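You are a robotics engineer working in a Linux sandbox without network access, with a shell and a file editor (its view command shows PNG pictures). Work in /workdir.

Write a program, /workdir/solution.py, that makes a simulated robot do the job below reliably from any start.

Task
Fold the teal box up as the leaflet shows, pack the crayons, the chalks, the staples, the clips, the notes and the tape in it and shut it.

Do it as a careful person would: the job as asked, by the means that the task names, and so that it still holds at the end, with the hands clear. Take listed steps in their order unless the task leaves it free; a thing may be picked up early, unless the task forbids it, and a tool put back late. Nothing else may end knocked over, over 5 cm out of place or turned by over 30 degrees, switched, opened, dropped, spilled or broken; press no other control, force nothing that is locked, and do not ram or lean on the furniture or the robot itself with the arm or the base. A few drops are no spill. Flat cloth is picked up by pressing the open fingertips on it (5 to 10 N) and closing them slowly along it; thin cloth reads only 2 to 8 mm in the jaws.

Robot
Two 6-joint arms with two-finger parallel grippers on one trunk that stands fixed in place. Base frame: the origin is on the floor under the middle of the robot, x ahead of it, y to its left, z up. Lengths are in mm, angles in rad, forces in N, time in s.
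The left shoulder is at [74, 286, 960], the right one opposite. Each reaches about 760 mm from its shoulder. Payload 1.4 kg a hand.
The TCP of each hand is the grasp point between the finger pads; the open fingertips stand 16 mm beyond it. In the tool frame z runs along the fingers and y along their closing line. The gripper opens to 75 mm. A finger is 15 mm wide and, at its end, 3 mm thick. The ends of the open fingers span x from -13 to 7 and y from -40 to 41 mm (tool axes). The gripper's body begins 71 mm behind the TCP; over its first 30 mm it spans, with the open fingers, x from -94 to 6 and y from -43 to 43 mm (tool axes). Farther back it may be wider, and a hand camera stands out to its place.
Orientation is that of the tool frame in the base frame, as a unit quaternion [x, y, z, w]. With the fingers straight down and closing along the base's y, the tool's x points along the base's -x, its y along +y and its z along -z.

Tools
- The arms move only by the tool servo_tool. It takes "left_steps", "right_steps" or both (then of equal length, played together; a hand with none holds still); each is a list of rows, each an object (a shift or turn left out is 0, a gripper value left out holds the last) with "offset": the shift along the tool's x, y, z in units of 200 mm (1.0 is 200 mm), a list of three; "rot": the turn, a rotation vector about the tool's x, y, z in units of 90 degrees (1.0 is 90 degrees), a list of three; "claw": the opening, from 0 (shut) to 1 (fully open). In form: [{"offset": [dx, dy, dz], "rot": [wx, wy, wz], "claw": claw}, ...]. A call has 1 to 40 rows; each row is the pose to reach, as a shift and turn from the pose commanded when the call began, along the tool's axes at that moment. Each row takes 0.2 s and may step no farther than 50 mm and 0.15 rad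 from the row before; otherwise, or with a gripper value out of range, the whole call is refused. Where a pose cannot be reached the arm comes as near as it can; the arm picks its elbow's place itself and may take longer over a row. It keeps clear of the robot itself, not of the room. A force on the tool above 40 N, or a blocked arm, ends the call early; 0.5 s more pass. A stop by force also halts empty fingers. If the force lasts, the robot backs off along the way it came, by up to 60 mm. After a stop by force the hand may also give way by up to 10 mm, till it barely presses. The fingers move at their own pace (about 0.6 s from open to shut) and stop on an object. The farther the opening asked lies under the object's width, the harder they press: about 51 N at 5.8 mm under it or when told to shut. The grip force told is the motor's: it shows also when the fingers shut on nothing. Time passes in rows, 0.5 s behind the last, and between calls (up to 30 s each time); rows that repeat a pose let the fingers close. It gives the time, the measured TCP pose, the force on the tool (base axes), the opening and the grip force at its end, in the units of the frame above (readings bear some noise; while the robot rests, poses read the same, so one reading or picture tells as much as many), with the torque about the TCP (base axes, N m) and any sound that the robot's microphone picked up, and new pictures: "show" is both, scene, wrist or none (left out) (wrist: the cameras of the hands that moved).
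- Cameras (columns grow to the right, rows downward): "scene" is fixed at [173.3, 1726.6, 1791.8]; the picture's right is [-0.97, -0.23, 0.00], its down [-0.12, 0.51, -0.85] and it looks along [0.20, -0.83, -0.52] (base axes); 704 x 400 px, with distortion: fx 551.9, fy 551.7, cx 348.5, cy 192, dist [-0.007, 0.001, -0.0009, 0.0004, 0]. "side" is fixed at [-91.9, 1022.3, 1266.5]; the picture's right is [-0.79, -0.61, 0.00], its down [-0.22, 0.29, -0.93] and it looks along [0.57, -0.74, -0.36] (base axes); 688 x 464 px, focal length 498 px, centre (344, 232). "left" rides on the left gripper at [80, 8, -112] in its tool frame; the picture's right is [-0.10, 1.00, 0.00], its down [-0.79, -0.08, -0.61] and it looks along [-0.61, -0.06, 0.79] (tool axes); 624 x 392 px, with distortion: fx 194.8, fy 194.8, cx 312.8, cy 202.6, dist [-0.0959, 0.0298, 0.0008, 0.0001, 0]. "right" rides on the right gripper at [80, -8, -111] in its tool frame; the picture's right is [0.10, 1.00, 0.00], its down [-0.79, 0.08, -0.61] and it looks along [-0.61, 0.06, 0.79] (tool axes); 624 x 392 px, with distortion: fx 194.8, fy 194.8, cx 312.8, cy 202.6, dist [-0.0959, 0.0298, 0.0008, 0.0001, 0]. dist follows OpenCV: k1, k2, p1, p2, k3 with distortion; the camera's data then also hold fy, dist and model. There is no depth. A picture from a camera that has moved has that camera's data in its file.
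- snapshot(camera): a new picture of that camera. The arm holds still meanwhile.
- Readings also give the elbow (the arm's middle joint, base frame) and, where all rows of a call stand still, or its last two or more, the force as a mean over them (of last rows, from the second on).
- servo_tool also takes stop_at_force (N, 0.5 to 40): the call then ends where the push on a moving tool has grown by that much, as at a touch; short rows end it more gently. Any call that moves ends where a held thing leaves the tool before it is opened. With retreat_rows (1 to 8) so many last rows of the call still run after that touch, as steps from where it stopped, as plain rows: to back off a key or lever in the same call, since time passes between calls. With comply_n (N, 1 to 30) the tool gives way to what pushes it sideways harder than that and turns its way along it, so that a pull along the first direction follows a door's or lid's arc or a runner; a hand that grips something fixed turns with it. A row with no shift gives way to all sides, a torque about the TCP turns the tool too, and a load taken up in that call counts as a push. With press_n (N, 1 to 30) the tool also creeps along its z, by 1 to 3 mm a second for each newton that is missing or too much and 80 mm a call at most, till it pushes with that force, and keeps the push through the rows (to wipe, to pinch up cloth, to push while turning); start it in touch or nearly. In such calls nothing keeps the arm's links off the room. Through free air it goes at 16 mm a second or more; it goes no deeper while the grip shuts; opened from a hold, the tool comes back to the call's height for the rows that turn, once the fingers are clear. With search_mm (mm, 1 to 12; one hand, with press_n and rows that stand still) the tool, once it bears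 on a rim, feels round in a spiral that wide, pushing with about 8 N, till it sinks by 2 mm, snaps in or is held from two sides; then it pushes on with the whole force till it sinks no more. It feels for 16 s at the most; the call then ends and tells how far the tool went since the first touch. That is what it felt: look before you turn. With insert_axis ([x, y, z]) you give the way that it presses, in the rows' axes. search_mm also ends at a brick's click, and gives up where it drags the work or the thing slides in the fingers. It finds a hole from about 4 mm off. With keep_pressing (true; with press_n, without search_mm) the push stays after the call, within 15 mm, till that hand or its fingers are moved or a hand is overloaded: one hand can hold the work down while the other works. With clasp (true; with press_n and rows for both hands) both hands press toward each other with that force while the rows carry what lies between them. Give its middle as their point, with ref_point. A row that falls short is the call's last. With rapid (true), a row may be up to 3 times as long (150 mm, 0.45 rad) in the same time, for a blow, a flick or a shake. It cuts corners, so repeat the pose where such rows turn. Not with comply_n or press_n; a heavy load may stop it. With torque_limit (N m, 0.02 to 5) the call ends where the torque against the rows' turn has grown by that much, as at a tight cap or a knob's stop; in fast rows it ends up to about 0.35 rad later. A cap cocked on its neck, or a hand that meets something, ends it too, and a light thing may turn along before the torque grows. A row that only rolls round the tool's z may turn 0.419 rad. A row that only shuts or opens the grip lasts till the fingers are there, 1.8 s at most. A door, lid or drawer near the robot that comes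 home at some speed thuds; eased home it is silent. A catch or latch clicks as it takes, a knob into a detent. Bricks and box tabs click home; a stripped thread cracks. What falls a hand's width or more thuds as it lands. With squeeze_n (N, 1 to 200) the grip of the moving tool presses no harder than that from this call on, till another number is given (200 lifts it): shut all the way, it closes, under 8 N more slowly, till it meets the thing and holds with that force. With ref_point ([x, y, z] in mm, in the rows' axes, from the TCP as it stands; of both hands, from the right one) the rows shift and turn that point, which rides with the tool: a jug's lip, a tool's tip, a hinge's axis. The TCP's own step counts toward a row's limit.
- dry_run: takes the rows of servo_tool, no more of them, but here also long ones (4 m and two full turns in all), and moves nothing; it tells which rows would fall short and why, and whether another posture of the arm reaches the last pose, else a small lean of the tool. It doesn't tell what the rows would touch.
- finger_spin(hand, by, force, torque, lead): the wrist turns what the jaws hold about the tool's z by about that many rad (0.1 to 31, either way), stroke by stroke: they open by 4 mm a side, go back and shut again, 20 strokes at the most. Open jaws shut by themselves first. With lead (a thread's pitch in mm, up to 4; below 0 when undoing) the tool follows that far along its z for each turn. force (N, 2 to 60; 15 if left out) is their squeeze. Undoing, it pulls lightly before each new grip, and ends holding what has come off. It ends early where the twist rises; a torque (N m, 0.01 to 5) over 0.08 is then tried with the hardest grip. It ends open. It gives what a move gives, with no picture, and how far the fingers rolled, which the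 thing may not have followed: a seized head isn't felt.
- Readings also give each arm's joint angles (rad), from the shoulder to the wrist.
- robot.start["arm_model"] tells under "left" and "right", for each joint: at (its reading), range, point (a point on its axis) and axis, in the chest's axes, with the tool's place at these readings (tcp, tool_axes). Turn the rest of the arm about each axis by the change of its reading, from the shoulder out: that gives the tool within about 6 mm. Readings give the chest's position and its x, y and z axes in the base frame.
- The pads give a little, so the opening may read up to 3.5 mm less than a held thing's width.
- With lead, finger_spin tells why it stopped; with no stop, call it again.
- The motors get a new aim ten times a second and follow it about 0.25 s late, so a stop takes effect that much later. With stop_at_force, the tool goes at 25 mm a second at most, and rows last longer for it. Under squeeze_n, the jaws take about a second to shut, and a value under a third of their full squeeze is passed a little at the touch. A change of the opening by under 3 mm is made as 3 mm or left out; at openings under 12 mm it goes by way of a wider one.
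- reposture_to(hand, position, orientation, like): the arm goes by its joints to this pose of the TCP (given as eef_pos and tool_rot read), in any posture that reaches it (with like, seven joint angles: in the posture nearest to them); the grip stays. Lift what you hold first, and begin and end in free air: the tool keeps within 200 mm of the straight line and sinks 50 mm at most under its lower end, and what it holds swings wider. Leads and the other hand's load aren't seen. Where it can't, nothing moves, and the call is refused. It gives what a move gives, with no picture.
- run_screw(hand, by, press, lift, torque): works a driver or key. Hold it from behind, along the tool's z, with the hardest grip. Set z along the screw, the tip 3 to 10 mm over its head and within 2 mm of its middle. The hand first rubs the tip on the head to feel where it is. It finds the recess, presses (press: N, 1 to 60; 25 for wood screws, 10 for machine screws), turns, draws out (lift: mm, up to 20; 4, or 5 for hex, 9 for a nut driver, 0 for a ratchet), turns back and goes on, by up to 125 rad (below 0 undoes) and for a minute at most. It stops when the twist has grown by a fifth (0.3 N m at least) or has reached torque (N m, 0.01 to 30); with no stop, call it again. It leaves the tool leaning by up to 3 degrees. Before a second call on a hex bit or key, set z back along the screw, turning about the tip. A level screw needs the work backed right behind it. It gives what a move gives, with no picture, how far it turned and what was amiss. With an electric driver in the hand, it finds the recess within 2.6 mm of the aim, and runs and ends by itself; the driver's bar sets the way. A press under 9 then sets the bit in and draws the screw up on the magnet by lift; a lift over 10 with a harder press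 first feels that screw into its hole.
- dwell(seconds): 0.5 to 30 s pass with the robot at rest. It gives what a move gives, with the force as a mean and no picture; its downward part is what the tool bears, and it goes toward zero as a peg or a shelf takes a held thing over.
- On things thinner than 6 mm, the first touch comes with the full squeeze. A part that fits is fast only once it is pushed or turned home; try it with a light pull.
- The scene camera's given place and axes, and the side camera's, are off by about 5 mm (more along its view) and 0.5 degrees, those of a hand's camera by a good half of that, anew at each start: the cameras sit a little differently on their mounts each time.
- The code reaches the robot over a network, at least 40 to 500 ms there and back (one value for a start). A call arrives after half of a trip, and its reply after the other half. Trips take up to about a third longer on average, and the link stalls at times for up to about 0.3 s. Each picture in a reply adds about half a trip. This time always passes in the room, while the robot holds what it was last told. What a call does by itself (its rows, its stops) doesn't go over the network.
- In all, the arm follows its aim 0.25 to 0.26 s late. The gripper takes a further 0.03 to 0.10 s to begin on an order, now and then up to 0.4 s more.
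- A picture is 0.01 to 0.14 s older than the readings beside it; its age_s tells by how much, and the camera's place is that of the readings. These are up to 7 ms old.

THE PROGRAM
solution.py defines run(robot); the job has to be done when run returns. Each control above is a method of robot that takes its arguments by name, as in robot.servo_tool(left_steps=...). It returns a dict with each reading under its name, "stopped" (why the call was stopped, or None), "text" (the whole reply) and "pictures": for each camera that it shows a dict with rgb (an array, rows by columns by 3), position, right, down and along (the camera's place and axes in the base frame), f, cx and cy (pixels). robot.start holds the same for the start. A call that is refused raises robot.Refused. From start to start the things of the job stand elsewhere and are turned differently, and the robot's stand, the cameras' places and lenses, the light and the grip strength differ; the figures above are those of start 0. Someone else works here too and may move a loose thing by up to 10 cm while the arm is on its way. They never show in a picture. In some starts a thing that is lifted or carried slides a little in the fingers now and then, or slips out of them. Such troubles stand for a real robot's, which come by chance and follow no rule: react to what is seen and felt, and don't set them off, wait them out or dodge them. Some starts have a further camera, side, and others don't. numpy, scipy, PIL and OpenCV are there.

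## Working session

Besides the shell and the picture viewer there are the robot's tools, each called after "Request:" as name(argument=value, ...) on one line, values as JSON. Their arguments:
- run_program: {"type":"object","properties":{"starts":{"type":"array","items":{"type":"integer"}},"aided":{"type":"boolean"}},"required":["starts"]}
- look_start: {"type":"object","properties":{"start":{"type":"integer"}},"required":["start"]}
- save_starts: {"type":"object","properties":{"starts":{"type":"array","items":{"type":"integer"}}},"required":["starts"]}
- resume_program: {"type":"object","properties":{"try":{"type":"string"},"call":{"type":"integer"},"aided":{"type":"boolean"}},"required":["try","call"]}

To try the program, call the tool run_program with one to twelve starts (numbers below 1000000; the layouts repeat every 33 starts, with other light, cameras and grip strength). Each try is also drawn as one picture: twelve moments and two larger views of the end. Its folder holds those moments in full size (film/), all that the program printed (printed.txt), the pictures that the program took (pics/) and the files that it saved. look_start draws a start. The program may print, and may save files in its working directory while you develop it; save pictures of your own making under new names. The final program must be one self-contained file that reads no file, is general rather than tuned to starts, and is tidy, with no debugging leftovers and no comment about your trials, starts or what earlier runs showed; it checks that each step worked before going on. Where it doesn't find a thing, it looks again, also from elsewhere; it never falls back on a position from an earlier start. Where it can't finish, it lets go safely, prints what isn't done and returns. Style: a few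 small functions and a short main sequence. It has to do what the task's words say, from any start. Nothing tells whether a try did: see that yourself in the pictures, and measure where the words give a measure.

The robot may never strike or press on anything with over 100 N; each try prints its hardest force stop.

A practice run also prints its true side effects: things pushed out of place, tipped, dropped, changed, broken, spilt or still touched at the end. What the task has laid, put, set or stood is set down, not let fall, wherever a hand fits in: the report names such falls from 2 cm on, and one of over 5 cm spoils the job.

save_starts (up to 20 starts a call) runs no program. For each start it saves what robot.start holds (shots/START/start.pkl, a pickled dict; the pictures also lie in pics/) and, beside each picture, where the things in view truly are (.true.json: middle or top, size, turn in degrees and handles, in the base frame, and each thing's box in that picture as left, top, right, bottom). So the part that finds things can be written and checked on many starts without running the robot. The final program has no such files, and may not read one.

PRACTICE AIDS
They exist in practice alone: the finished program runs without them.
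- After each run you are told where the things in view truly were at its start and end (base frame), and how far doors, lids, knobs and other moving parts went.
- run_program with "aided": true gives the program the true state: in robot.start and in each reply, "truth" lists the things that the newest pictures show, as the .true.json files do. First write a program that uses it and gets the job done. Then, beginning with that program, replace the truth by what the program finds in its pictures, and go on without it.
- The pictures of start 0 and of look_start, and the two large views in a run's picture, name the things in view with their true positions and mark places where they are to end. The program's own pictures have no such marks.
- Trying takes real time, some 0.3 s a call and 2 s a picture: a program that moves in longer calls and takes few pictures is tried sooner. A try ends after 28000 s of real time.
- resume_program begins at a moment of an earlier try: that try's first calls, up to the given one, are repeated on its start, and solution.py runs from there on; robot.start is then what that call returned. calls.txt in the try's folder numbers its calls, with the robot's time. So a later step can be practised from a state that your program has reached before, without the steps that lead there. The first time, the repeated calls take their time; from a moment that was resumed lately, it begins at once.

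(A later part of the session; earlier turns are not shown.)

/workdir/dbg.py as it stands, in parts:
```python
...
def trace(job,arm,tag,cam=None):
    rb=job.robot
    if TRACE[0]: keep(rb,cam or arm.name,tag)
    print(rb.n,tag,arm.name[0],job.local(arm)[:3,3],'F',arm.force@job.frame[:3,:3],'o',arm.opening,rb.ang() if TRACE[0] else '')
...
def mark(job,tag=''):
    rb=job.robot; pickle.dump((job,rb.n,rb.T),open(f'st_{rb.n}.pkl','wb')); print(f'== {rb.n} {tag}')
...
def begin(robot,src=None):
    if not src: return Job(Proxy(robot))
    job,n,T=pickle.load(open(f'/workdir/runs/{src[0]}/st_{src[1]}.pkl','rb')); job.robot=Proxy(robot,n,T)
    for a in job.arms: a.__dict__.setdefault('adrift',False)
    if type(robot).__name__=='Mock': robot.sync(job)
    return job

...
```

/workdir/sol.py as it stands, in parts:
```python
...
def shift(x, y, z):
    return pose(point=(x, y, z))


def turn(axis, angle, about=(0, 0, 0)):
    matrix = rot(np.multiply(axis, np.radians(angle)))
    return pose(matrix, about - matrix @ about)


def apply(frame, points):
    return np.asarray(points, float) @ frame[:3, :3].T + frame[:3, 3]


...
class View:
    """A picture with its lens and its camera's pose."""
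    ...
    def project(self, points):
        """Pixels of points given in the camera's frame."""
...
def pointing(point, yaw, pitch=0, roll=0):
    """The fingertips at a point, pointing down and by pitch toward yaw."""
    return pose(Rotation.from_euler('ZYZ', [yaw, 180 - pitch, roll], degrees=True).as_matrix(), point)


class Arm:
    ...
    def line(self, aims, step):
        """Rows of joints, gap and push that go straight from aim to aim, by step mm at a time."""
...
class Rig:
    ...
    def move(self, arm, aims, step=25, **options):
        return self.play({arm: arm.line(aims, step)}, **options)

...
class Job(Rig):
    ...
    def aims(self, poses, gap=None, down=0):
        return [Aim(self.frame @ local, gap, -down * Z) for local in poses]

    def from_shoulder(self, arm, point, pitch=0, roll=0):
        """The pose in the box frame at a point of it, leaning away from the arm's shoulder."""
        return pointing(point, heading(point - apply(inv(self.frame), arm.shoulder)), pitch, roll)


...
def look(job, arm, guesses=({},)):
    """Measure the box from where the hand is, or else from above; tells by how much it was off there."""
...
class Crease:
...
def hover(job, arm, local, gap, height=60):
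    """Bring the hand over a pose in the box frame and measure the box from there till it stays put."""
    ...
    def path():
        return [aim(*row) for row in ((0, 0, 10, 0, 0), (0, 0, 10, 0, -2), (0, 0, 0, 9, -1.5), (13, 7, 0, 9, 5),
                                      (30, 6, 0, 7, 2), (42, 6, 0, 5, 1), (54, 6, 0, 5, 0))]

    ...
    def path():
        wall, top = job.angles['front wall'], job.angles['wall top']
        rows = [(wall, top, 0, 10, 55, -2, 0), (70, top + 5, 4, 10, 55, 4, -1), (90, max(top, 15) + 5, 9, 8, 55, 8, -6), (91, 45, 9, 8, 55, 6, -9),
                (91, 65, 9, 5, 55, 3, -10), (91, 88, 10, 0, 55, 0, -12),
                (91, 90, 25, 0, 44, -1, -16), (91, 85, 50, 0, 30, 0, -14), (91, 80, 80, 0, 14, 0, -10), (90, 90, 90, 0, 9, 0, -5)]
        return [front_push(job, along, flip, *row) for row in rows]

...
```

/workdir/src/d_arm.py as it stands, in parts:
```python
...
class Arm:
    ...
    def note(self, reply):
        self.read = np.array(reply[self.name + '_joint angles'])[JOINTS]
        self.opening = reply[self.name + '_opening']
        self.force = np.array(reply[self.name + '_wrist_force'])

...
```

View /workdir/v/a.png

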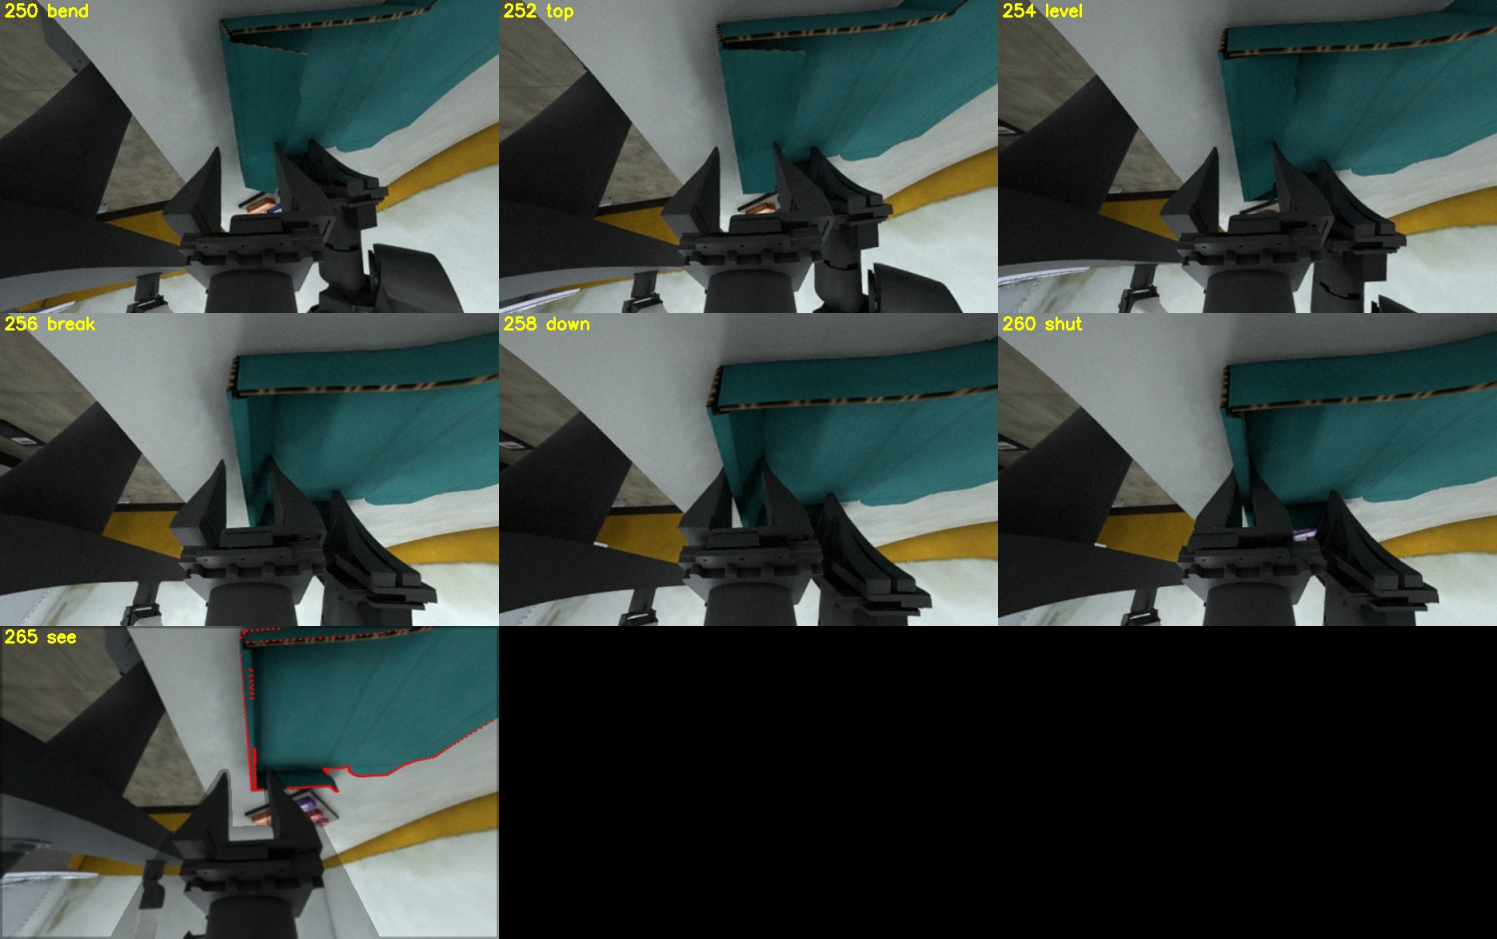

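View /workdir/runs/055_start15/film.png

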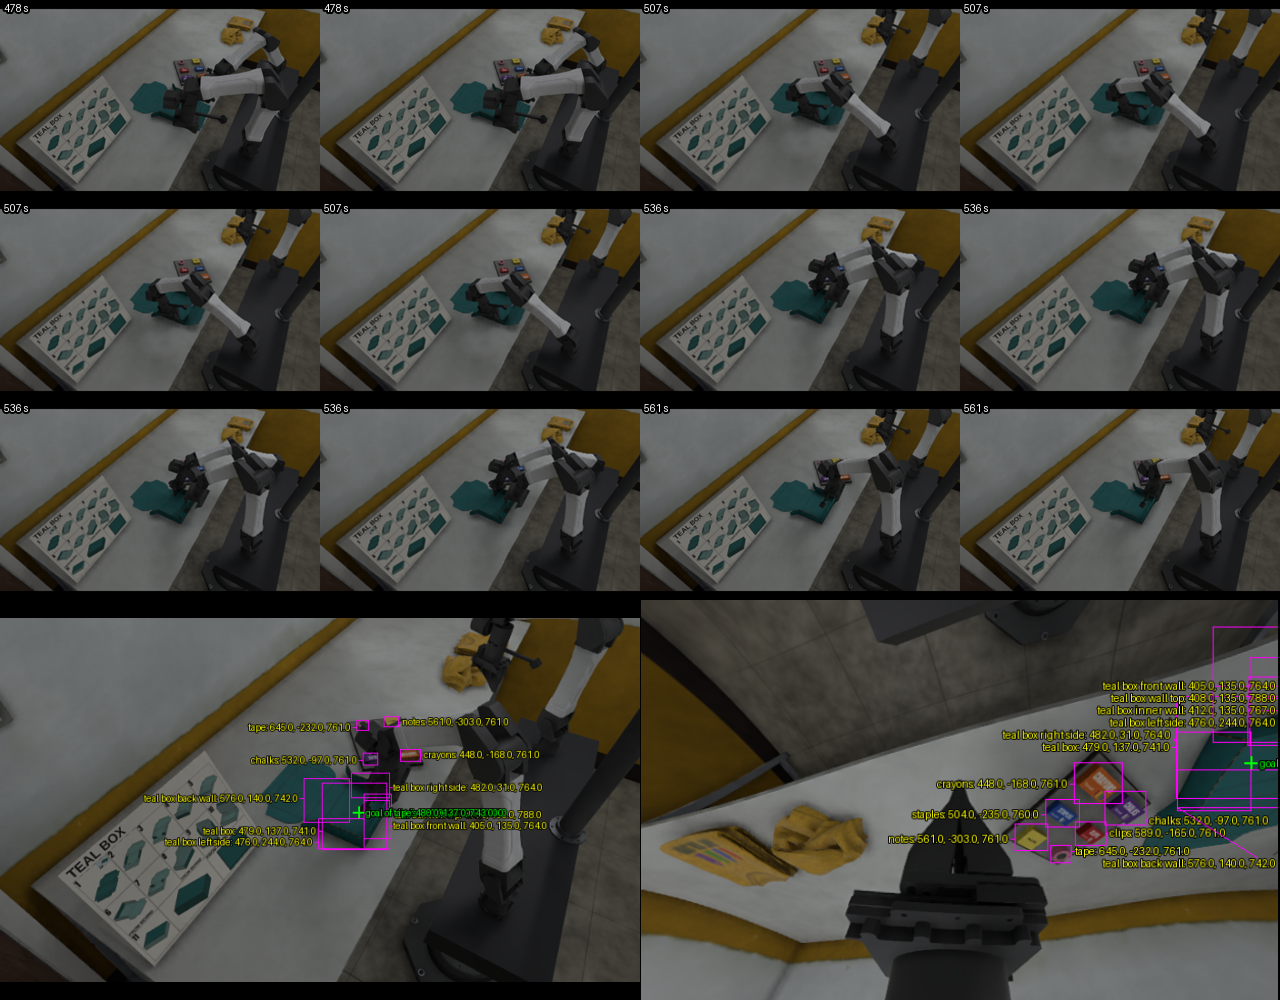

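```bash
cd /workdir; cat > solution.py <<'EOF'
import sys; sys.path.insert(0,'/workdir')
from dbg import *
def run(robot):
    job=begin(robot,('055_start15',265)); arm=job.left; rb=job.robot
    print([k for k in robot.start.keys()])
    spot=job.from_shoulder(arm,np.array([0,-69.,50]),10)
    hover(job,arm,spot,0,40)
    job.move(arm,job.aims([shift(0,0,10)@spot]))
    for f in (3,8,14,20,28):
        job.move(arm,job.aims([spot],0,f),step=4,squeeze_n=200)
        print([l for l in rb.r['text'].split('\n') if not l.startswith(('left_','right_','chest'))], rb.r.get('sound'))
        trace(job,arm,f'press {f}')
    job.move(arm,job.aims([spot,shift(0,0,60)@spot]))
    look(job,arm); mark(job)
    print(rb.fresh['inner wall'] if 'inner wall' in rb.fresh else rb.fresh.keys())
EOF
```

```text
(no output)
```

Request:
resume_program(try="055_start15", call=265, aided=true)

```text
start 15: the program ran to its end; ended at 583 s after 17 calls; force stops 0; side effects: none; picture: runs/056_start15/film.png
truly, at the start (base frame, mm): teal box middle [409.0, 184.0, 741.0], turned -99.0 degrees; crayons middle [448.0, -168.0, 761.0], turned 40.0 degrees; teal box inside top [410.0, 183.0, 743.0], turned -99.0 degrees; chalks middle [532.0, -97.0, 761.0], turned 40.0 degrees; staples middle [504.0, -235.0, 760.0], turned 40.0 degrees; clips middle [589.0, -165.0, 761.0], turned 40.0 degrees; notes middle [561.0, -303.0, 761.0], turned 40.0 degrees; tape middle [645.0, -232.0, 761.0], turned 40.0 degrees; teal box right front ear middle [290.0, 73.0, 741.0], turned to -0.0 degrees (shut 90.0, open 0.0); teal box right side middle [387.0, 56.0, 741.0], turned to 0.0 degrees (shut 90.0, open 0.0); teal box front wall middle [313.0, 200.0, 741.0], turned to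 -0.0 degrees (shut 90.0, open 0.0); teal box wall top middle [288.0, 204.0, 741.0], turned to -0.0 degrees (shut 90.0, open 0.0); teal box inner wall middle [263.0, 208.0, 741.0], turned to -0.0 degrees (shut 90.0, open 0.0); teal box right back ear middle [482.0, 41.0, 741.0], turned to 0.0 degrees (shut 90.0, open 0.0); teal box back wall middle [504.0, 168.0, 741.0], turned to -0.0 degrees (shut 90.0, open 0.0); teal box left front ear middle [332.0, 327.0, 741.0], turned to -0.0 degrees (shut 90.0, open 0.0)
truly, at the end (base frame, mm): teal box middle [479.0, 137.0, 741.0], turned -88.0 degrees; crayons middle [448.0, -168.0, 761.0], turned 40.0 degrees; teal box inside top [480.0, 137.0, 743.0], turned -88.0 degrees; chalks middle [532.0, -97.0, 761.0], turned 40.0 degrees; staples middle [504.0, -235.0, 760.0], turned 40.0 degrees; clips middle [589.0, -165.0, 761.0], turned 40.0 degrees; notes middle [561.0, -303.0, 761.0], turned 40.0 degrees; tape middle [645.0, -232.0, 761.0], turned 40.0 degrees; teal box wall top middle [408.0, 135.0, 788.0], turned to 70.5 degrees (shut 90.0, open 0.0); teal box inner wall middle [412.0, 135.0, 767.0], turned to 106.3 degrees (shut 90.0, open 0.0); teal box front wall middle [405.0, 135.0, 764.0], turned to 89.5 degrees (shut 90.0, open 0.0); teal box left front ear middle [406.0, 213.0, 764.0], turned to 89.6 degrees (shut 90.0, open 0.0); teal box right front ear middle [410.0, 58.0, 764.0], turned to 89.6 degrees (shut 90.0, open 0.0); teal box left side middle [476.0, 244.0, 764.0], turned to 90.1 degrees (shut 90.0, open 0.0); teal box right side middle [482.0, 31.0, 764.0], turned to 90.2 degrees (shut 90.0, open 0.0); teal box back wall middle [576.0, 140.0, 742.0], turned to 0.1 degrees (shut 90.0, open 0.0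)
truly, parts that move: teal box right front ear turns from 90 (shut) to 0 (open) degrees: -0 at the start, -0 to 95.2 on the way, 89.6 at the end; teal box right side turns from 90 (shut) to 0 (open) degrees: 0 at the start, 0 to 90.2 on the way, 90.2 at the end; teal box front wall turns from 90 (shut) to 0 (open) degrees: -0 at the start, -0 to 90.7 on the way, 89.5 at the end; teal box wall top turns from 90 (shut) to 0 (open) degrees: -0 at the start, -0 to 97.8 on the way, 70.5 at the end; teal box inner wall turns from 90 (shut) to 0 (open) degrees: -0 at the start, -0 to 109.1 on the way, 106.3 at the end; teal box right back ear turns from 90 (shut) to 0 (open) degrees: 0 at the start, -45.1 to 0 on the way, -44.9 at the end; teal box back wall turns from 90 (shut) to 0 (open) degrees: -0 at the start, -1.1 to 0.2 on the way, 0.1 at the end; teal box left front ear turns from 90 (shut) to 0 (open) degrees: -0 at the start, -0 to 92.4 on the way, 89.6 at the end
['stopped', 'text', 'time_s', 'left_eef_pos', 'left_tool_rot', 'left_wrist_force', 'left_torque', 'left_opening', 'left_gripper_force', 'left_joint angles', 'left_elbow', 'right_eef_pos', 'right_tool_rot', 'right_wrist_force', 'right_torque', 'right_opening', 'right_gripper_force', 'right_joint angles', 'right_elbow', 'chest position', 'chest axes', 'taken', 'truth', 'pictures', 'arm_model']
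268 seel ok 0.66/0.02 d[ 2.9  4.6 -0.5] fw:86 wt:90 iw:90 rs:91 rfe:90 rbe:-46 ls:91 lfe:90 lbe:-42 | wt:70 iw:108 fw:90 rfe:90 lfe:90 rs:90 ls:90 box 479,137,741 -88 t0
['time_s: 569.7', "left joints allow a turn about the tool's z of: [2.094, -2.094]"] None
271 press 3 l [ -2.1 -72.6  51. ] F [0.8 0.5 6.6] o 0.0 wt:70 iw:107 fw:90 lfe:90 rfe:90 ls:90 rs:90 box 479,137,741 -88 t0
['time_s: 571.5', "left joints allow a turn about the tool's z of: [2.094, -2.094]"] None
273 press 8 l [ -1.9 -73.1  50.3] F [ 1.3  0.6 11.6] o 0.0 wt:70 iw:107 fw:90 lfe:90 rfe:90 ls:90 rs:90 box 479,137,741 -88 t0
['time_s: 573.2', "left joints allow a turn about the tool's z of: [2.094, -2.094]"] None
275 press 14 l [ -2.1 -73.5  49.5] F [ 1.7 -0.1 17. ] o 0.0 wt:70 iw:107 fw:90 lfe:90 rfe:90 ls:90 rs:90 box 479,137,741 -88 t0
['time_s: 575.0', "left joints allow a turn about the tool's z of: [2.094, -2.094]"] None
277 press 20 l [ -1.5 -74.   48.6] F [ 1.1 -0.3 21.8] o 0.0 wt:71 iw:106 fw:90 lfe:90 rfe:90 ls:90 rs:90 box 479,137,741 -88 t0
['time_s: 576.9', "left joints allow a turn about the tool's z of: [2.094, -2.094]"] None
279 press 28 l [ -3.7 -77.3  44.2] F [ 0.2  0.5 28. ] o 0.0 wt:71 iw:106 fw:90 lfe:90 rfe:90 ls:90 rs:90 box 479,137,741 -88 t0
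282 seel ok 0.63/0.02 d[ 1.1  1.3 -0.5] fw:84 wt:90 iw:90 rs:90 rfe:90 rbe:-46 ls:91 lfe:90 lbe:-42 | wt:70 iw:106 fw:90 lfe:90 rfe:90 ls:90 rs:90 box 479,137,741 -88 t0
== 282 
{'name': 'teal box inner wall', 'centre': [412.0, 135.0, 767.0], 'handles': [[413.0, 136.0, 753.0]], 'moves': 'turns', 'axis': [-0.03, 1.0, 0.0], 'pivot': [411.0, 135.0, 789.0], 'now': 106.3, 'shut_open': [90.0, 0.0]}
```

```bash
cd /workdir; cat > solution.py <<'EOF'
import sys; sys.path.insert(0,'/workdir')
from dbg import *
def run(robot):
    job=begin(robot,('055_start15',265)); arm=job.left; rb=job.robot
    job.angles.update({'wall top':70,'inner wall':108})
    def at(z,y=-70.7,lean=0): return pointing([-20,y,z],90,lean,90)@turn(Y,-20)
    hover(job,arm,at(14),34,60)
    job.move(arm,job.aims([at(60),at(14)]),step=12)
    def say(tag):
        trace(job,arm,tag); print('   ',[rb.fresh[k]['now'] for k in ('front wall','wall top','inner wall') if k in rb.fresh])
    for f in (12,20,30,45):
        job.move(arm,job.aims([at(14)]*6,0,3),squeeze_n=f); say(f'sq {f}')
    job.move(arm,job.aims([at(14)]*2,0,15),squeeze_n=20); say(f'down 15')
    job.move(arm,job.aims([at(14)]*2,0,26),squeeze_n=20); say(f'down 26')
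    job.move(arm,job.aims([at(14)]*2,0,0)+job.aims([at(14)]*3,34)+job.aims([at(90)]))
    look(job,arm); mark(job)
EOF
```

```text
(no output)
```

Request:
resume_program(try="055_start15", call=265, aided=true)

```text
start 15: the program crashed; ended at 609 s after 31 calls; force stops 0; side effects: pack front is still touched; pack inner is still touched; picture: runs/057_start15/film.png
truly, at the start (base frame, mm): teal box middle [409.0, 184.0, 741.0], turned -99.0 degrees; crayons middle [448.0, -168.0, 761.0], turned 40.0 degrees; teal box inside top [410.0, 183.0, 743.0], turned -99.0 degrees; chalks middle [532.0, -97.0, 761.0], turned 40.0 degrees; staples middle [504.0, -235.0, 760.0], turned 40.0 degrees; clips middle [589.0, -165.0, 761.0], turned 40.0 degrees; notes middle [561.0, -303.0, 761.0], turned 40.0 degrees; tape middle [645.0, -232.0, 761.0], turned 40.0 degrees; teal box right front ear middle [290.0, 73.0, 741.0], turned to -0.0 degrees (shut 90.0, open 0.0); teal box right side middle [387.0, 56.0, 741.0], turned to 0.0 degrees (shut 90.0, open 0.0); teal box front wall middle [313.0, 200.0, 741.0], turned to -0.0 degrees (shut 90.0, open 0.0); teal box wall top middle [288.0, 204.0, 741.0], turned to -0.0 degrees (shut 90.0, open 0.0); teal box inner wall middle [263.0, 208.0, 741.0], turned to -0.0 degrees (shut 90.0, open 0.0); teal box right back ear middle [482.0, 41.0, 741.0], turned to 0.0 degrees (shut 90.0, open 0.0); teal box back wall middle [504.0, 168.0, 741.0], turned to -0.0 degrees (shut 90.0, open 0.0); teal box left front ear middle [332.0, 327.0, 741.0], turned to -0.0 degrees (shut 90.0, open 0.0)
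truly, at the end (base frame, mm): teal box middle [491.0, 171.0, 932.0], turned 9.0 degrees; crayons middle [448.0, -168.0, 761.0], turned 40.0 degrees; teal box inside top [491.0, 173.0, 932.0], turned 9.0 degrees; chalks middle [532.0, -97.0, 761.0], turned 40.0 degrees; staples middle [504.0, -235.0, 760.0], turned 40.0 degrees; clips middle [589.0, -165.0, 761.0], turned 40.0 degrees; notes middle [561.0, -303.0, 761.0], turned 40.0 degrees; tape middle [645.0, -232.0, 761.0], turned 40.0 degrees; teal box front wall middle [497.0, 132.0, 1001.0], turned to 85.6 degrees (shut 90.0, open 0.0); teal box inner wall middle [494.0, 151.0, 995.0], turned to 82.5 degrees (shut 90.0, open 0.0); teal box wall top middle [494.0, 149.0, 1017.0], turned to 62.8 degrees (shut 90.0, open 0.0); teal box left front ear middle [420.0, 123.0, 997.0], turned to 89.4 degrees (shut 90.0, open 0.0); teal box left side middle [383.0, 170.0, 949.0], turned to 90.1 degrees (shut 90.0, open 0.0); teal box right side middle [594.0, 203.0, 949.0], turned to 90.2 degrees (shut 90.0, open 0.0); teal box back wall middle [480.0, 241.0, 867.0], turned to 2.0 degrees (shut 90.0, open 0.0); teal box left back ear middle [356.0, 232.0, 887.0], turned to -42.4 degrees (shut 90.0, open 0.0)
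truly, parts that move: teal box right front ear turns from 90 (shut) to 0 (open) degrees: -0 at the start, -0 to -0 on the way, -0 at the end; teal box right side turns from 90 (shut) to 0 (open) degrees: 0 at the start, 0 to 90.2 on the way, 90.2 at the end; teal box front wall turns from 90 (shut) to 0 (open) degrees: -0 at the start, -0 to 90 on the way, 85.6 at the end; teal box wall top turns from 90 (shut) to 0 (open) degrees: -0 at the start, -0 to 71.5 on the way, 62.8 at the end; teal box inner wall turns from 90 (shut) to 0 (open) degrees: -0 at the start, -0 to 110.4 on the way, 82.5 at the end; teal box right back ear turns from 90 (shut) to 0 (open) degrees: 0 at the start, -44.9 to 0 on the way, -44.9 at the end; teal box back wall turns from 90 (shut) to 0 (open) degrees: -0 at the start, -0.8 to 2 on the way, 2 at the end; teal box left front ear turns from 90 (shut) to 0 (open) degrees: -0 at the start, -0 to 89.6 on the way, 89.4 at the end
268 seel ok 0.78/0.01 d[ 0.3  2.1 -0.6] fw:90 wt:70 iw:108 rs:91 rfe:90 rbe:-46 ls:89 lfe:90 lbe:-43 | wt:70 iw:108 fw:90 ls:90 rs:90 lbe:-42 rbe:-45 box 479,137,741 -88 t0
271 sq 12 l [-22.3 -74.6   8.1] F [1.3 0.4 0.6] o 10.8 fw:90 iw:108 wt:70 lfe:90 ls:90 rs:90 lbe:-42 box 474,137,741 -88 t0
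    [89.7, 69.9, 107.7]
273 sq 20 l [-22.8 -75.7   7.4] F [0.5 0.2 2.5] o 9.0 fw:90 iw:110 wt:70 lfe:90 ls:90 rs:90 lbe:-42 box 475,137,741 -88 t0
    [90.0, 69.8, 110.3]
275 sq 30 l [-22.5 -75.1   8. ] F [1.9 0.2 2.6] o 8.7 fw:90 iw:110 wt:70 lfe:90 ls:90 rs:90 lbe:-42 box 475,137,741 -88 t0
    [90.0, 69.8, 110.3]
277 sq 45 l [-22.5 -75.1   8. ] F [0.4 0.5 2.4] o 8.4 fw:90 iw:110 wt:70 lfe:90 ls:90 rs:90 lbe:-42 box 475,137,741 -88 t0
    [90.0, 69.7, 110.4]
279 down 15 l [-23.1 -77.6   5.8] F [ 1.9  1.  12. ] o 8.7 fw:90 iw:110 wt:70 lfe:90 ls:90 rs:90 lbe:-42 box 475,137,742 -88 t0
    [90.0, 69.9, 110.2]
281 down 26 l [-24.7 -81.5   2.9] F [ 1.6  2.2 22.7] o 8.7 fw:90 iw:109 wt:72 lfe:90 ls:90 rs:90 lbe:-42 box 475,137,742 -88 t0
    [89.9, 71.5, 108.6]
284 seel BAD 0.13/0.94 d[ 0. -0.  0.] fw:90 wt:70 iw:108 rs:91 rfe:90 rbe:-46 ls:89 lfe:90 lbe:-44 | iw:79 fw:85 wt:64 lfe:89 ls:90 rs:90 lbe:-42 box 460,136,813 -88 t6
288 seel BAD 0.07/0.56 d[ 0. -0.  0.] fw:91 wt:70 iw:108 rs:91 rfe:90 rbe:-46 ls:89 lfe:90 lbe:-43 | iw:90 fw:87 wt:63 lfe:89 ls:90 rs:90 bw:2 lbe:-42 box 529,159,890 -40 t11
  ! 289 ['stopped in row 5 (left hand): the held thing left the tool; the commanded pose is now the measured one']
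291 seel BAD 0.19/0.51 d[ 0. -0.  0.] fw:90 wt:70 iw:108 rs:91 rfe:90 rbe:-46 ls:89 lfe:90 lbe:-43 | fw:86 iw:85 lfe:89 wt:63 ls:90 rs:90 lbe:-42 box 513,166,897 -50 t38
296 seel BAD 0.11/1.08 d[ 0. -0.  0.] fw:91 wt:70 iw:108 rs:91 rfe:90 rbe:-46 ls:88 lfe:90 lbe:-43 | fw:86 iw:82 wt:63 lfe:89 ls:90 rs:90 bw:2 lbe:-42 box 491,171,932 9 t43
Traceback (most recent call last):
  File "solution.py", line 16, in run
    look(job,arm); mark(job)
    ~~~~^^^^^^^^^
  File "/workdir/sol.py", line 621, in look
    overview(job, arm, guesses)
    ~~~~~~~~^^^^^^^^^^^^^^^^^^^
  File "/workdir/sol.py", line 613, in overview
    raise Failed('the box was lost from sight')
sol.Failed: the box was lost from sight
```

```bash
cd /workdir; ls runs/057*/pics | head -40; ls runs/025*/pics | head -30; python3 - <<'EOF'
import cv2,numpy as np,glob
fs=['runs/057_start15/k_268_left.jpg','runs/057_start15/k_273_left.jpg','runs/057_start15/k_281_left.jpg','runs/057_start15/k_284_left.jpg']
ims=[cv2.resize(cv2.imread(f),None,fx=1.2,fy=1.2,interpolation=cv2.INTER_CUBIC) for f in fs]
cv2.imwrite('v/a.png',np.vstack([np.hstack(ims[:2]),np.hstack(ims[2:])]))
EOF
```

```text
320_left.json
320_left.png
323_left.json
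323_left.png
326_left.json
326_left.png
328_left.json
328_left.png
330_left.json
330_left.png
332_left.json
332_left.png
334_left.json
334_left.png
336_left.json
336_left.png
339_left.json
339_left.png
344_left.json
344_left.png
347_left.json
347_left.png
352_left.json
352_left.png
000_left.json
000_left.png
000_right.json
000_right.png
000_scene.json
000_scene.png
000_side.json
000_side.png
004_left.json
004_left.png
007_left.json
007_left.png
011_left.json
011_left.png
015_left.json
015_left.png
020_right.json
020_right.png
024_right.json
024_right.png
027_right.json
027_right.png
031_right.json
031_right.png
037_left.json
037_left.png
047_left.json
047_left.png
052_left.json
052_left.png
```

View /workdir/v/a.png

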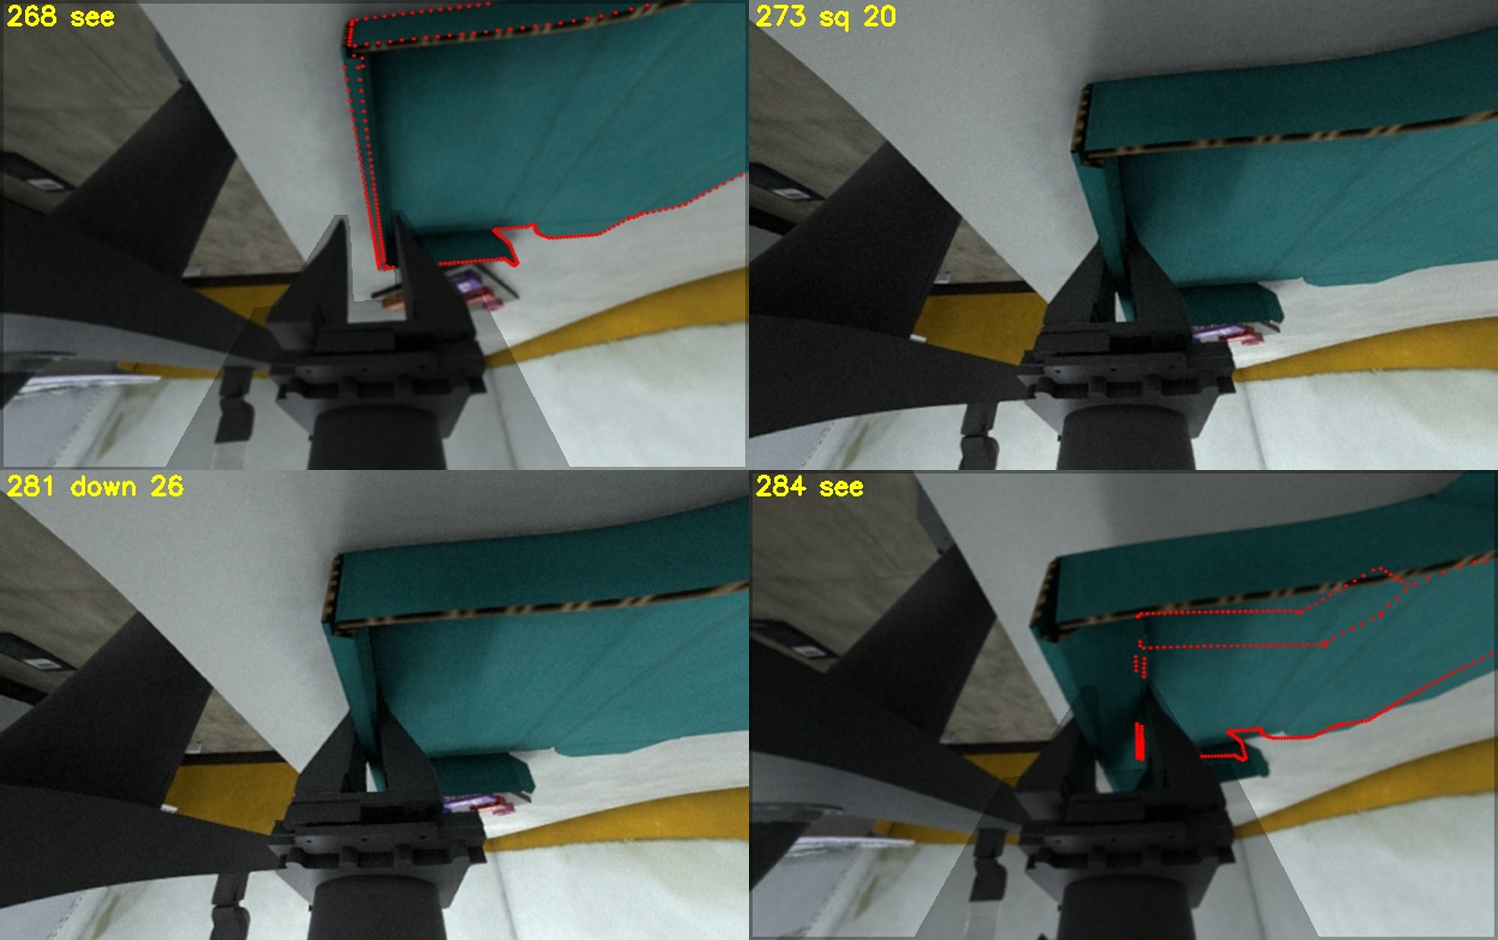

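```bash
cd /workdir; python3 - <<'EOF'
from dbg import *
import json,glob
def load(f):
    j=json.load(open(f[:-4]+'.json')); j['rgb']=cv2.imread(f)[:,:,::-1]; return j
out=[]
for m in sorted(glob.glob('runs/025_start15/m_*.pkl'))[:9]:
    vp,clear,before,r,T,tip=pickle.load(open(m,'rb'))
    n=int(m[-7:-4]); 
    k=glob.glob(f'runs/025_start15/k_{n:03d}_*')[0]; hand=k.split('_')[-1][:-4]
    fs=sorted(glob.glob(f'runs/025_start15/pics/*_{hand}.png'))
    # nearest picture by index
    f=min(fs,key=lambda f:abs(int(f.split('/')[-1][:3])-n*1.2))
    v=View(load(f)); v.pose=vp
    s=6; xs,ys=np.meshgrid(np.arange(-100,100,1/s),np.arange(-55,-85,-1/s))
    px=v.project(apply(inv(vp)@r[0],np.dstack([xs,ys,0*xs+3])))
    im=cv2.remap(cv2.imread(f),px[...,0].astype('f4'),px[...,1].astype('f4'),cv2.INTER_CUBIC)
    im=np.clip(im*2.,0,255).astype(np.uint8)
    for y in (-65,-70,-74): cv2.line(im,(550,int((-55-y)*s)),(650,int((-55-y)*s)),(0,0,255),1)
    out.append(im); print(m,f,(inv(r[0])@vp)[:3,3])
cv2.imwrite('v/a.png',np.vstack(out[:6]))
EOF
```

```text
runs/025_start15/m_003.pkl runs/025_start15/pics/004_left.png [ -23.6 -107.6  280. ]
runs/025_start15/m_006.pkl runs/025_start15/pics/007_left.png [-84.3 -43.6 235.7]
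runs/025_start15/m_009.pkl runs/025_start15/pics/011_left.png [ -45.6 -138.6  148.7]
runs/025_start15/m_012.pkl runs/025_start15/pics/015_left.png [  53.4 -135.3  242.3]
runs/025_start15/m_016.pkl runs/025_start15/pics/020_right.png [127.5 -52.3 232.1]
runs/025_start15/m_019.pkl runs/025_start15/pics/024_right.png [122.6  21.  215.2]
runs/025_start15/m_022.pkl runs/025_start15/pics/027_right.png [129.4 -52.1 142.3]
runs/025_start15/m_025.pkl runs/025_start15/pics/031_right.png [  78.6 -116.8  235.2]
runs/025_start15/m_029.pkl runs/025_start15/pics/037_left.png [-150.2 -112.2  172.1]
```

View /workdir/v/a.png

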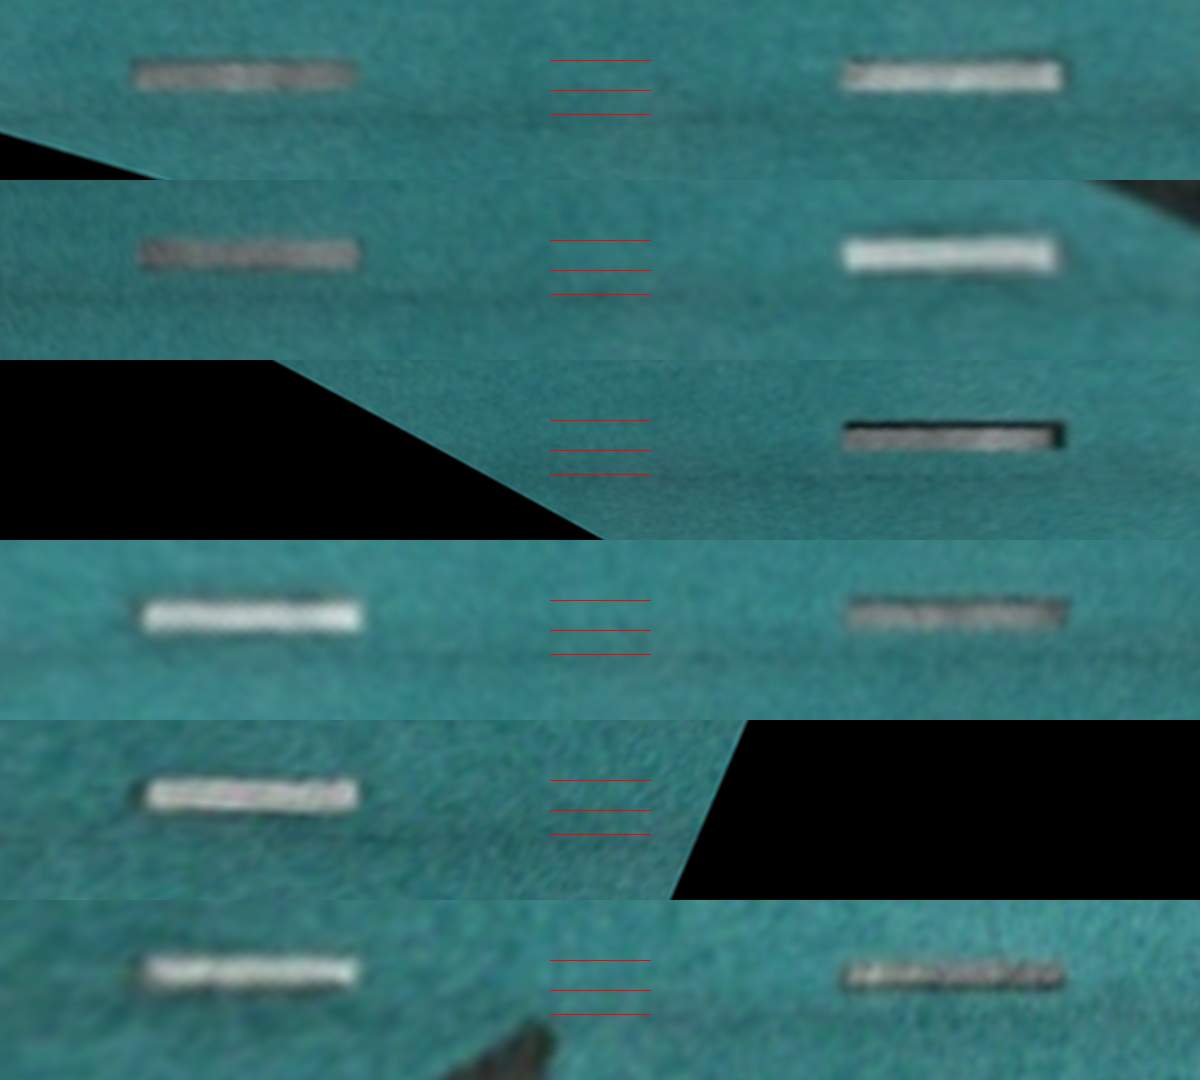

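```bash
cd /workdir; cat > solution.py <<'EOF'
import sys; sys.path.insert(0,'/workdir')
from dbg import *
def run(robot):
    job=begin(robot,('055_start15',265)); arm=job.left; rb=job.robot
    job.angles.update({'wall top':70,'inner wall':108})
    def at(z,y=-68,lean=0): return pointing([-10,y,z],90,lean,90)@turn(Y,-20)
    hover(job,arm,at(22),34,60)
    job.move(arm,job.aims([at(60),at(22)]),step=8)
    def say(tag):
        trace(job,arm,tag); print('   ',[rb.fresh[k]['now'] for k in ('front wall','wall top','inner wall') if k in rb.fresh],rb.r['left_gripper_force'])
    job.move(arm,job.aims([at(22)]*6,0,0),squeeze_n=30); say(f'sq 30')
    for f in (22,18,15,13):
        job.move(arm,job.aims([at(22)]*3,0,12),squeeze_n=f); say(f'sq {f}')
    job.move(arm,job.aims([at(18)]*3,0,22),squeeze_n=13); say(f'down 22')
    job.move(arm,job.aims([at(14)]*3,0,28),squeeze_n=13); say(f'down 28')
    job.move(arm,job.aims([at(14)]*3,0,8),squeeze_n=9); say(f'9')
    job.move(arm,job.aims([at(14)]*3,60,0),squeeze_n=200); say('open')
    job.move(arm,job.aims([at(90)]))
    look(job,arm); mark(job)
EOF
```

```text
(no output)
```

Request:
resume_program(try="055_start15", call=265, aided=true)

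```text
start 15: the program crashed; ended at 571 s after 6 calls; force stops 0; side effects: pack front is still touched; pack inner is still touched; picture: runs/058_start15/film.png
truly, at the start (base frame, mm): teal box middle [409.0, 184.0, 741.0], turned -99.0 degrees; crayons middle [448.0, -168.0, 761.0], turned 40.0 degrees; teal box inside top [410.0, 183.0, 743.0], turned -99.0 degrees; chalks middle [532.0, -97.0, 761.0], turned 40.0 degrees; staples middle [504.0, -235.0, 760.0], turned 40.0 degrees; clips middle [589.0, -165.0, 761.0], turned 40.0 degrees; notes middle [561.0, -303.0, 761.0], turned 40.0 degrees; tape middle [645.0, -232.0, 761.0], turned 40.0 degrees; teal box right front ear middle [290.0, 73.0, 741.0], turned to -0.0 degrees (shut 90.0, open 0.0); teal box right side middle [387.0, 56.0, 741.0], turned to 0.0 degrees (shut 90.0, open 0.0); teal box front wall middle [313.0, 200.0, 741.0], turned to -0.0 degrees (shut 90.0, open 0.0); teal box wall top middle [288.0, 204.0, 741.0], turned to -0.0 degrees (shut 90.0, open 0.0); teal box inner wall middle [263.0, 208.0, 741.0], turned to -0.0 degrees (shut 90.0, open 0.0); teal box right back ear middle [482.0, 41.0, 741.0], turned to 0.0 degrees (shut 90.0, open 0.0); teal box back wall middle [504.0, 168.0, 741.0], turned to -0.0 degrees (shut 90.0, open 0.0); teal box left front ear middle [332.0, 327.0, 741.0], turned to -0.0 degrees (shut 90.0, open 0.0)
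truly, at the end (base frame, mm): teal box middle [479.0, 137.0, 742.0], turned -89.0 degrees; crayons middle [448.0, -168.0, 761.0], turned 40.0 degrees; teal box inside top [481.0, 137.0, 743.0], turned -89.0 degrees; chalks middle [532.0, -97.0, 761.0], turned 40.0 degrees; staples middle [504.0, -235.0, 760.0], turned 40.0 degrees; clips middle [589.0, -165.0, 761.0], turned 40.0 degrees; notes middle [561.0, -303.0, 761.0], turned 40.0 degrees; tape middle [645.0, -232.0, 761.0], turned 40.0 degrees; teal box inner wall middle [411.0, 135.0, 767.0], turned to 110.0 degrees (shut 90.0, open 0.0); teal box front wall middle [405.0, 135.0, 764.0], turned to 90.0 degrees (shut 90.0, open 0.0); teal box wall top middle [408.0, 135.0, 788.0], turned to 70.1 degrees (shut 90.0, open 0.0); teal box left front ear middle [406.0, 213.0, 764.0], turned to 89.6 degrees (shut 90.0, open 0.0); teal box left side middle [476.0, 244.0, 764.0], turned to 90.1 degrees (shut 90.0, open 0.0); teal box right side middle [482.0, 31.0, 764.0], turned to 90.2 degrees (shut 90.0, open 0.0); teal box back wall middle [576.0, 140.0, 742.0], turned to 0.0 degrees (shut 90.0, open 0.0); teal box left back ear middle [565.0, 263.0, 764.0], turned to -42.5 degrees (shut 90.0, open 0.0)
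truly, parts that move: teal box right front ear turns from 90 (shut) to 0 (open) degrees: -0 at the start, -0 to -0 on the way, -0 at the end; teal box right side turns from 90 (shut) to 0 (open) degrees: 0 at the start, 0 to 90.2 on the way, 90.2 at the end; teal box front wall turns from 90 (shut) to 0 (open) degrees: -0 at the start, -0 to 90 on the way, 90 at the end; teal box wall top turns from 90 (shut) to 0 (open) degrees: -0 at the start, -0 to 70.1 on the way, 70.1 at the end; teal box inner wall turns from 90 (shut) to 0 (open) degrees: -0 at the start, -0 to 110 on the way, 110 at the end; teal box right back ear turns from 90 (shut) to 0 (open) degrees: 0 at the start, -44.9 to 0 on the way, -44.9 at the end; teal box back wall turns from 90 (shut) to 0 (open) degrees: -0 at the start, -0 to 0.1 on the way, 0 at the end; teal box left front ear turns from 90 (shut) to 0 (open) degrees: -0 at the start, -0 to 89.6 on the way, 89.6 at the end
268 seel ok 0.73/0.01 d[-0.   0.4 -0.3] fw:90 wt:70 iw:108 rs:92 rfe:90 rbe:-46 ls:89 lfe:90 lbe:-43 | wt:70 iw:108 fw:90 ls:90 rs:90 lbe:-42 rbe:-45 box 479,137,741 -88 t0
271 sq 30 l [-10.4 -70.3  18.8] F [-0.5 -1.3  1.2] o 8.7 iw:110 fw:90 wt:70 lfe:90 ls:90 rs:90 lbe:-42 box 479,137,742 -89 t0
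Traceback (most recent call last):
  File "solution.py", line 11, in run
    job.move(arm,job.aims([at(22)]*6,0,0),squeeze_n=30); say(f'sq 30')
                                                         ~~~^^^^^^^^^^
  File "solution.py", line 10, in say
    trace(job,arm,tag); print('   ',[rb.fresh[k]['now'] for k in ('front wall','wall top','inner wall') if k in rb.fresh],rb.r['left_gripper_force'])
                                                                                                                          ~~~~^^^^^^^^^^^^^^^^^^^^^^
KeyError: 'left_gripper_force'
```

```bash
cd /workdir; sed -i "s/,rb.r\['left_gripper_force'\])/)/" solution.py; sed -i "s/^        self.force = np.array(reply\[self.name + '_wrist_force'\])/        self.force = np.array(reply[self.name + '_wrist_force'])/" src/d_arm.py; python3 mock.py 15 2>&1 | tail -3
```

```text
290 seel ok 0.92/0.01 d[ 1.01 -1.03 -0.51] fw:89 wt:74 iw:108 rs:92 rfe:90 rbe:-46 ls:89 lfe:90 lbe:-43 |  box 409,184,741 -99 t0
== 290 
rows 60
```

Request:
resume_program(try="055_start15", call=265, aided=true)

```text
start 15: the program ran to its end; ended at 593 s after 25 calls; force stops 0; side effects: none; picture: runs/059_start15/film.png
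truly, at the start (base frame, mm): teal box middle [409.0, 184.0, 741.0], turned -99.0 degrees; crayons middle [448.0, -168.0, 761.0], turned 40.0 degrees; teal box inside top [410.0, 183.0, 743.0], turned -99.0 degrees; chalks middle [532.0, -97.0, 761.0], turned 40.0 degrees; staples middle [504.0, -235.0, 760.0], turned 40.0 degrees; clips middle [589.0, -165.0, 761.0], turned 40.0 degrees; notes middle [561.0, -303.0, 761.0], turned 40.0 degrees; tape middle [645.0, -232.0, 761.0], turned 40.0 degrees; teal box right front ear middle [290.0, 73.0, 741.0], turned to -0.0 degrees (shut 90.0, open 0.0); teal box right side middle [387.0, 56.0, 741.0], turned to 0.0 degrees (shut 90.0, open 0.0); teal box front wall middle [313.0, 200.0, 741.0], turned to -0.0 degrees (shut 90.0, open 0.0); teal box wall top middle [288.0, 204.0, 741.0], turned to -0.0 degrees (shut 90.0, open 0.0); teal box inner wall middle [263.0, 208.0, 741.0], turned to -0.0 degrees (shut 90.0, open 0.0); teal box right back ear middle [482.0, 41.0, 741.0], turned to 0.0 degrees (shut 90.0, open 0.0); teal box back wall middle [504.0, 168.0, 741.0], turned to -0.0 degrees (shut 90.0, open 0.0); teal box left front ear middle [332.0, 327.0, 741.0], turned to -0.0 degrees (shut 90.0, open 0.0)
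truly, at the end (base frame, mm): teal box middle [482.0, 137.0, 741.0], turned -88.0 degrees; crayons middle [448.0, -168.0, 761.0], turned 40.0 degrees; teal box inside top [484.0, 137.0, 743.0], turned -88.0 degrees; chalks middle [532.0, -97.0, 761.0], turned 40.0 degrees; staples middle [504.0, -235.0, 760.0], turned 40.0 degrees; clips middle [589.0, -165.0, 761.0], turned 40.0 degrees; notes middle [561.0, -303.0, 761.0], turned 40.0 degrees; tape middle [645.0, -232.0, 761.0], turned 40.0 degrees; teal box wall top middle [411.0, 135.0, 787.0], turned to 74.4 degrees (shut 90.0, open 0.0); teal box inner wall middle [415.0, 135.0, 766.0], turned to 104.3 degrees (shut 90.0, open 0.0); teal box front wall middle [408.0, 135.0, 764.0], turned to 89.6 degrees (shut 90.0, open 0.0); teal box left side middle [479.0, 243.0, 764.0], turned to 90.1 degrees (shut 90.0, open 0.0); teal box right side middle [485.0, 30.0, 764.0], turned to 90.2 degrees (shut 90.0, open 0.0); teal box back wall middle [579.0, 139.0, 741.0], turned to 0.0 degrees (shut 90.0, open 0.0); teal box left back ear middle [568.0, 263.0, 764.0], turned to -42.4 degrees (shut 90.0, open 0.0); teal box right back ear middle [574.0, 15.0, 764.0], turned to -44.9 degrees (shut 90.0, open 0.0)
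truly, parts that move: teal box right front ear turns from 90 (shut) to 0 (open) degrees: -0 at the start, -0 to -0 on the way, -0 at the end; teal box right side turns from 90 (shut) to 0 (open) degrees: 0 at the start, 0 to 90.2 on the way, 90.2 at the end; teal box front wall turns from 90 (shut) to 0 (open) degrees: -0 at the start, -0 to 90 on the way, 89.6 at the end; teal box wall top turns from 90 (shut) to 0 (open) degrees: -0 at the start, -0 to 74.4 on the way, 74.4 at the end; teal box inner wall turns from 90 (shut) to 0 (open) degrees: -0 at the start, -0 to 109.8 on the way, 104.3 at the end; teal box right back ear turns from 90 (shut) to 0 (open) degrees: 0 at the start, -44.9 to 0 on the way, -44.9 at the end; teal box back wall turns from 90 (shut) to 0 (open) degrees: -0 at the start, -0.4 to 0.1 on the way, 0 at the end; teal box left front ear turns from 90 (shut) to 0 (open) degrees: -0 at the start, -0 to 89.6 on the way, 89.6 at the end
268 seel ok 0.74/0.01 d[ 0.6  1.  -0.2] fw:90 wt:71 iw:109 rs:92 rfe:90 rbe:-46 ls:90 lfe:90 lbe:-43 | wt:70 iw:108 fw:90 lfe:90 ls:90 rs:90 lbe:-42 box 479,137,741 -88 t0
271 sq 30 l [-11.4 -69.3  20. ] F [-0.3 -1.3  1.2] o 8.7 iw:110 fw:90 wt:70 lfe:90 ls:90 rs:90 lbe:-42 box 479,137,742 -88 t0
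    [90.0, 70.3, 109.8]
273 sq 22 l [-12.3 -71.4  17.8] F [ 1.3  0.4 12.1] o 8.7 iw:110 fw:90 wt:70 lfe:90 ls:90 rs:90 lbe:-42 box 479,137,742 -88 t0
    [90.0, 70.5, 109.6]
275 sq 18 l [-12.3 -71.4  17.8] F [ 1.1  0.4 12.9] o 8.7 iw:110 fw:90 wt:70 lfe:90 ls:90 rs:90 lbe:-42 box 479,137,742 -88 t0
    [90.0, 70.5, 109.6]
277 sq 15 l [-12.3 -71.4  17.8] F [ 0.4  0.1 13.2] o 8.7 iw:110 fw:90 wt:71 lfe:90 ls:90 rs:90 lbe:-42 box 479,137,742 -88 t0
    [90.0, 70.6, 109.6]
279 sq 13 l [-12.3 -71.4  17.8] F [ 1.  -1.1 12.7] o 8.7 iw:110 fw:90 wt:71 lfe:90 ls:90 rs:90 lbe:-42 box 479,137,742 -88 t0
    [90.0, 70.6, 109.5]
281 down 22 l [-13.  -75.   15.4] F [ 0.4 -0.7 24.2] o 8.7 iw:109 fw:90 wt:71 lfe:90 ls:90 rs:90 lbe:-42 box 479,137,742 -88 t0
    [90.0, 70.8, 109.3]
283 down 28 l [-14.3 -78.   10.3] F [ 0.6  0.5 29.5] o 8.7 iw:108 fw:90 wt:72 lfe:90 ls:90 rs:90 lbe:-42 box 479,137,742 -88 t0
    [89.9, 71.8, 108.4]
285 9 l [-11.6 -70.8  17.6] F [-0.3 -1.3 15.1] o 8.7 iw:108 fw:90 wt:72 lfe:90 ls:90 rs:90 lbe:-42 box 479,137,742 -88 t0
    [89.9, 72.5, 107.7]
287 open l [-12.1 -76.2   9.3] F [ 0.6 -0.5  0.1] o 59.5 fw:90 iw:104 wt:74 lfe:90 ls:90 rs:90 lbe:-42 box 482,137,741 -88 t0
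    [89.6, 74.4, 104.3]
290 seel ok 0.74/0.01 d[3.8 1.1 1.2] fw:90 wt:71 iw:109 rs:92 rfe:90 rbe:-46 ls:90 lfe:90 lbe:-43 | wt:74 iw:104 fw:90 ls:90 rs:90 lbe:-42 rbe:-45 box 482,137,741 -88 t0
== 290
```

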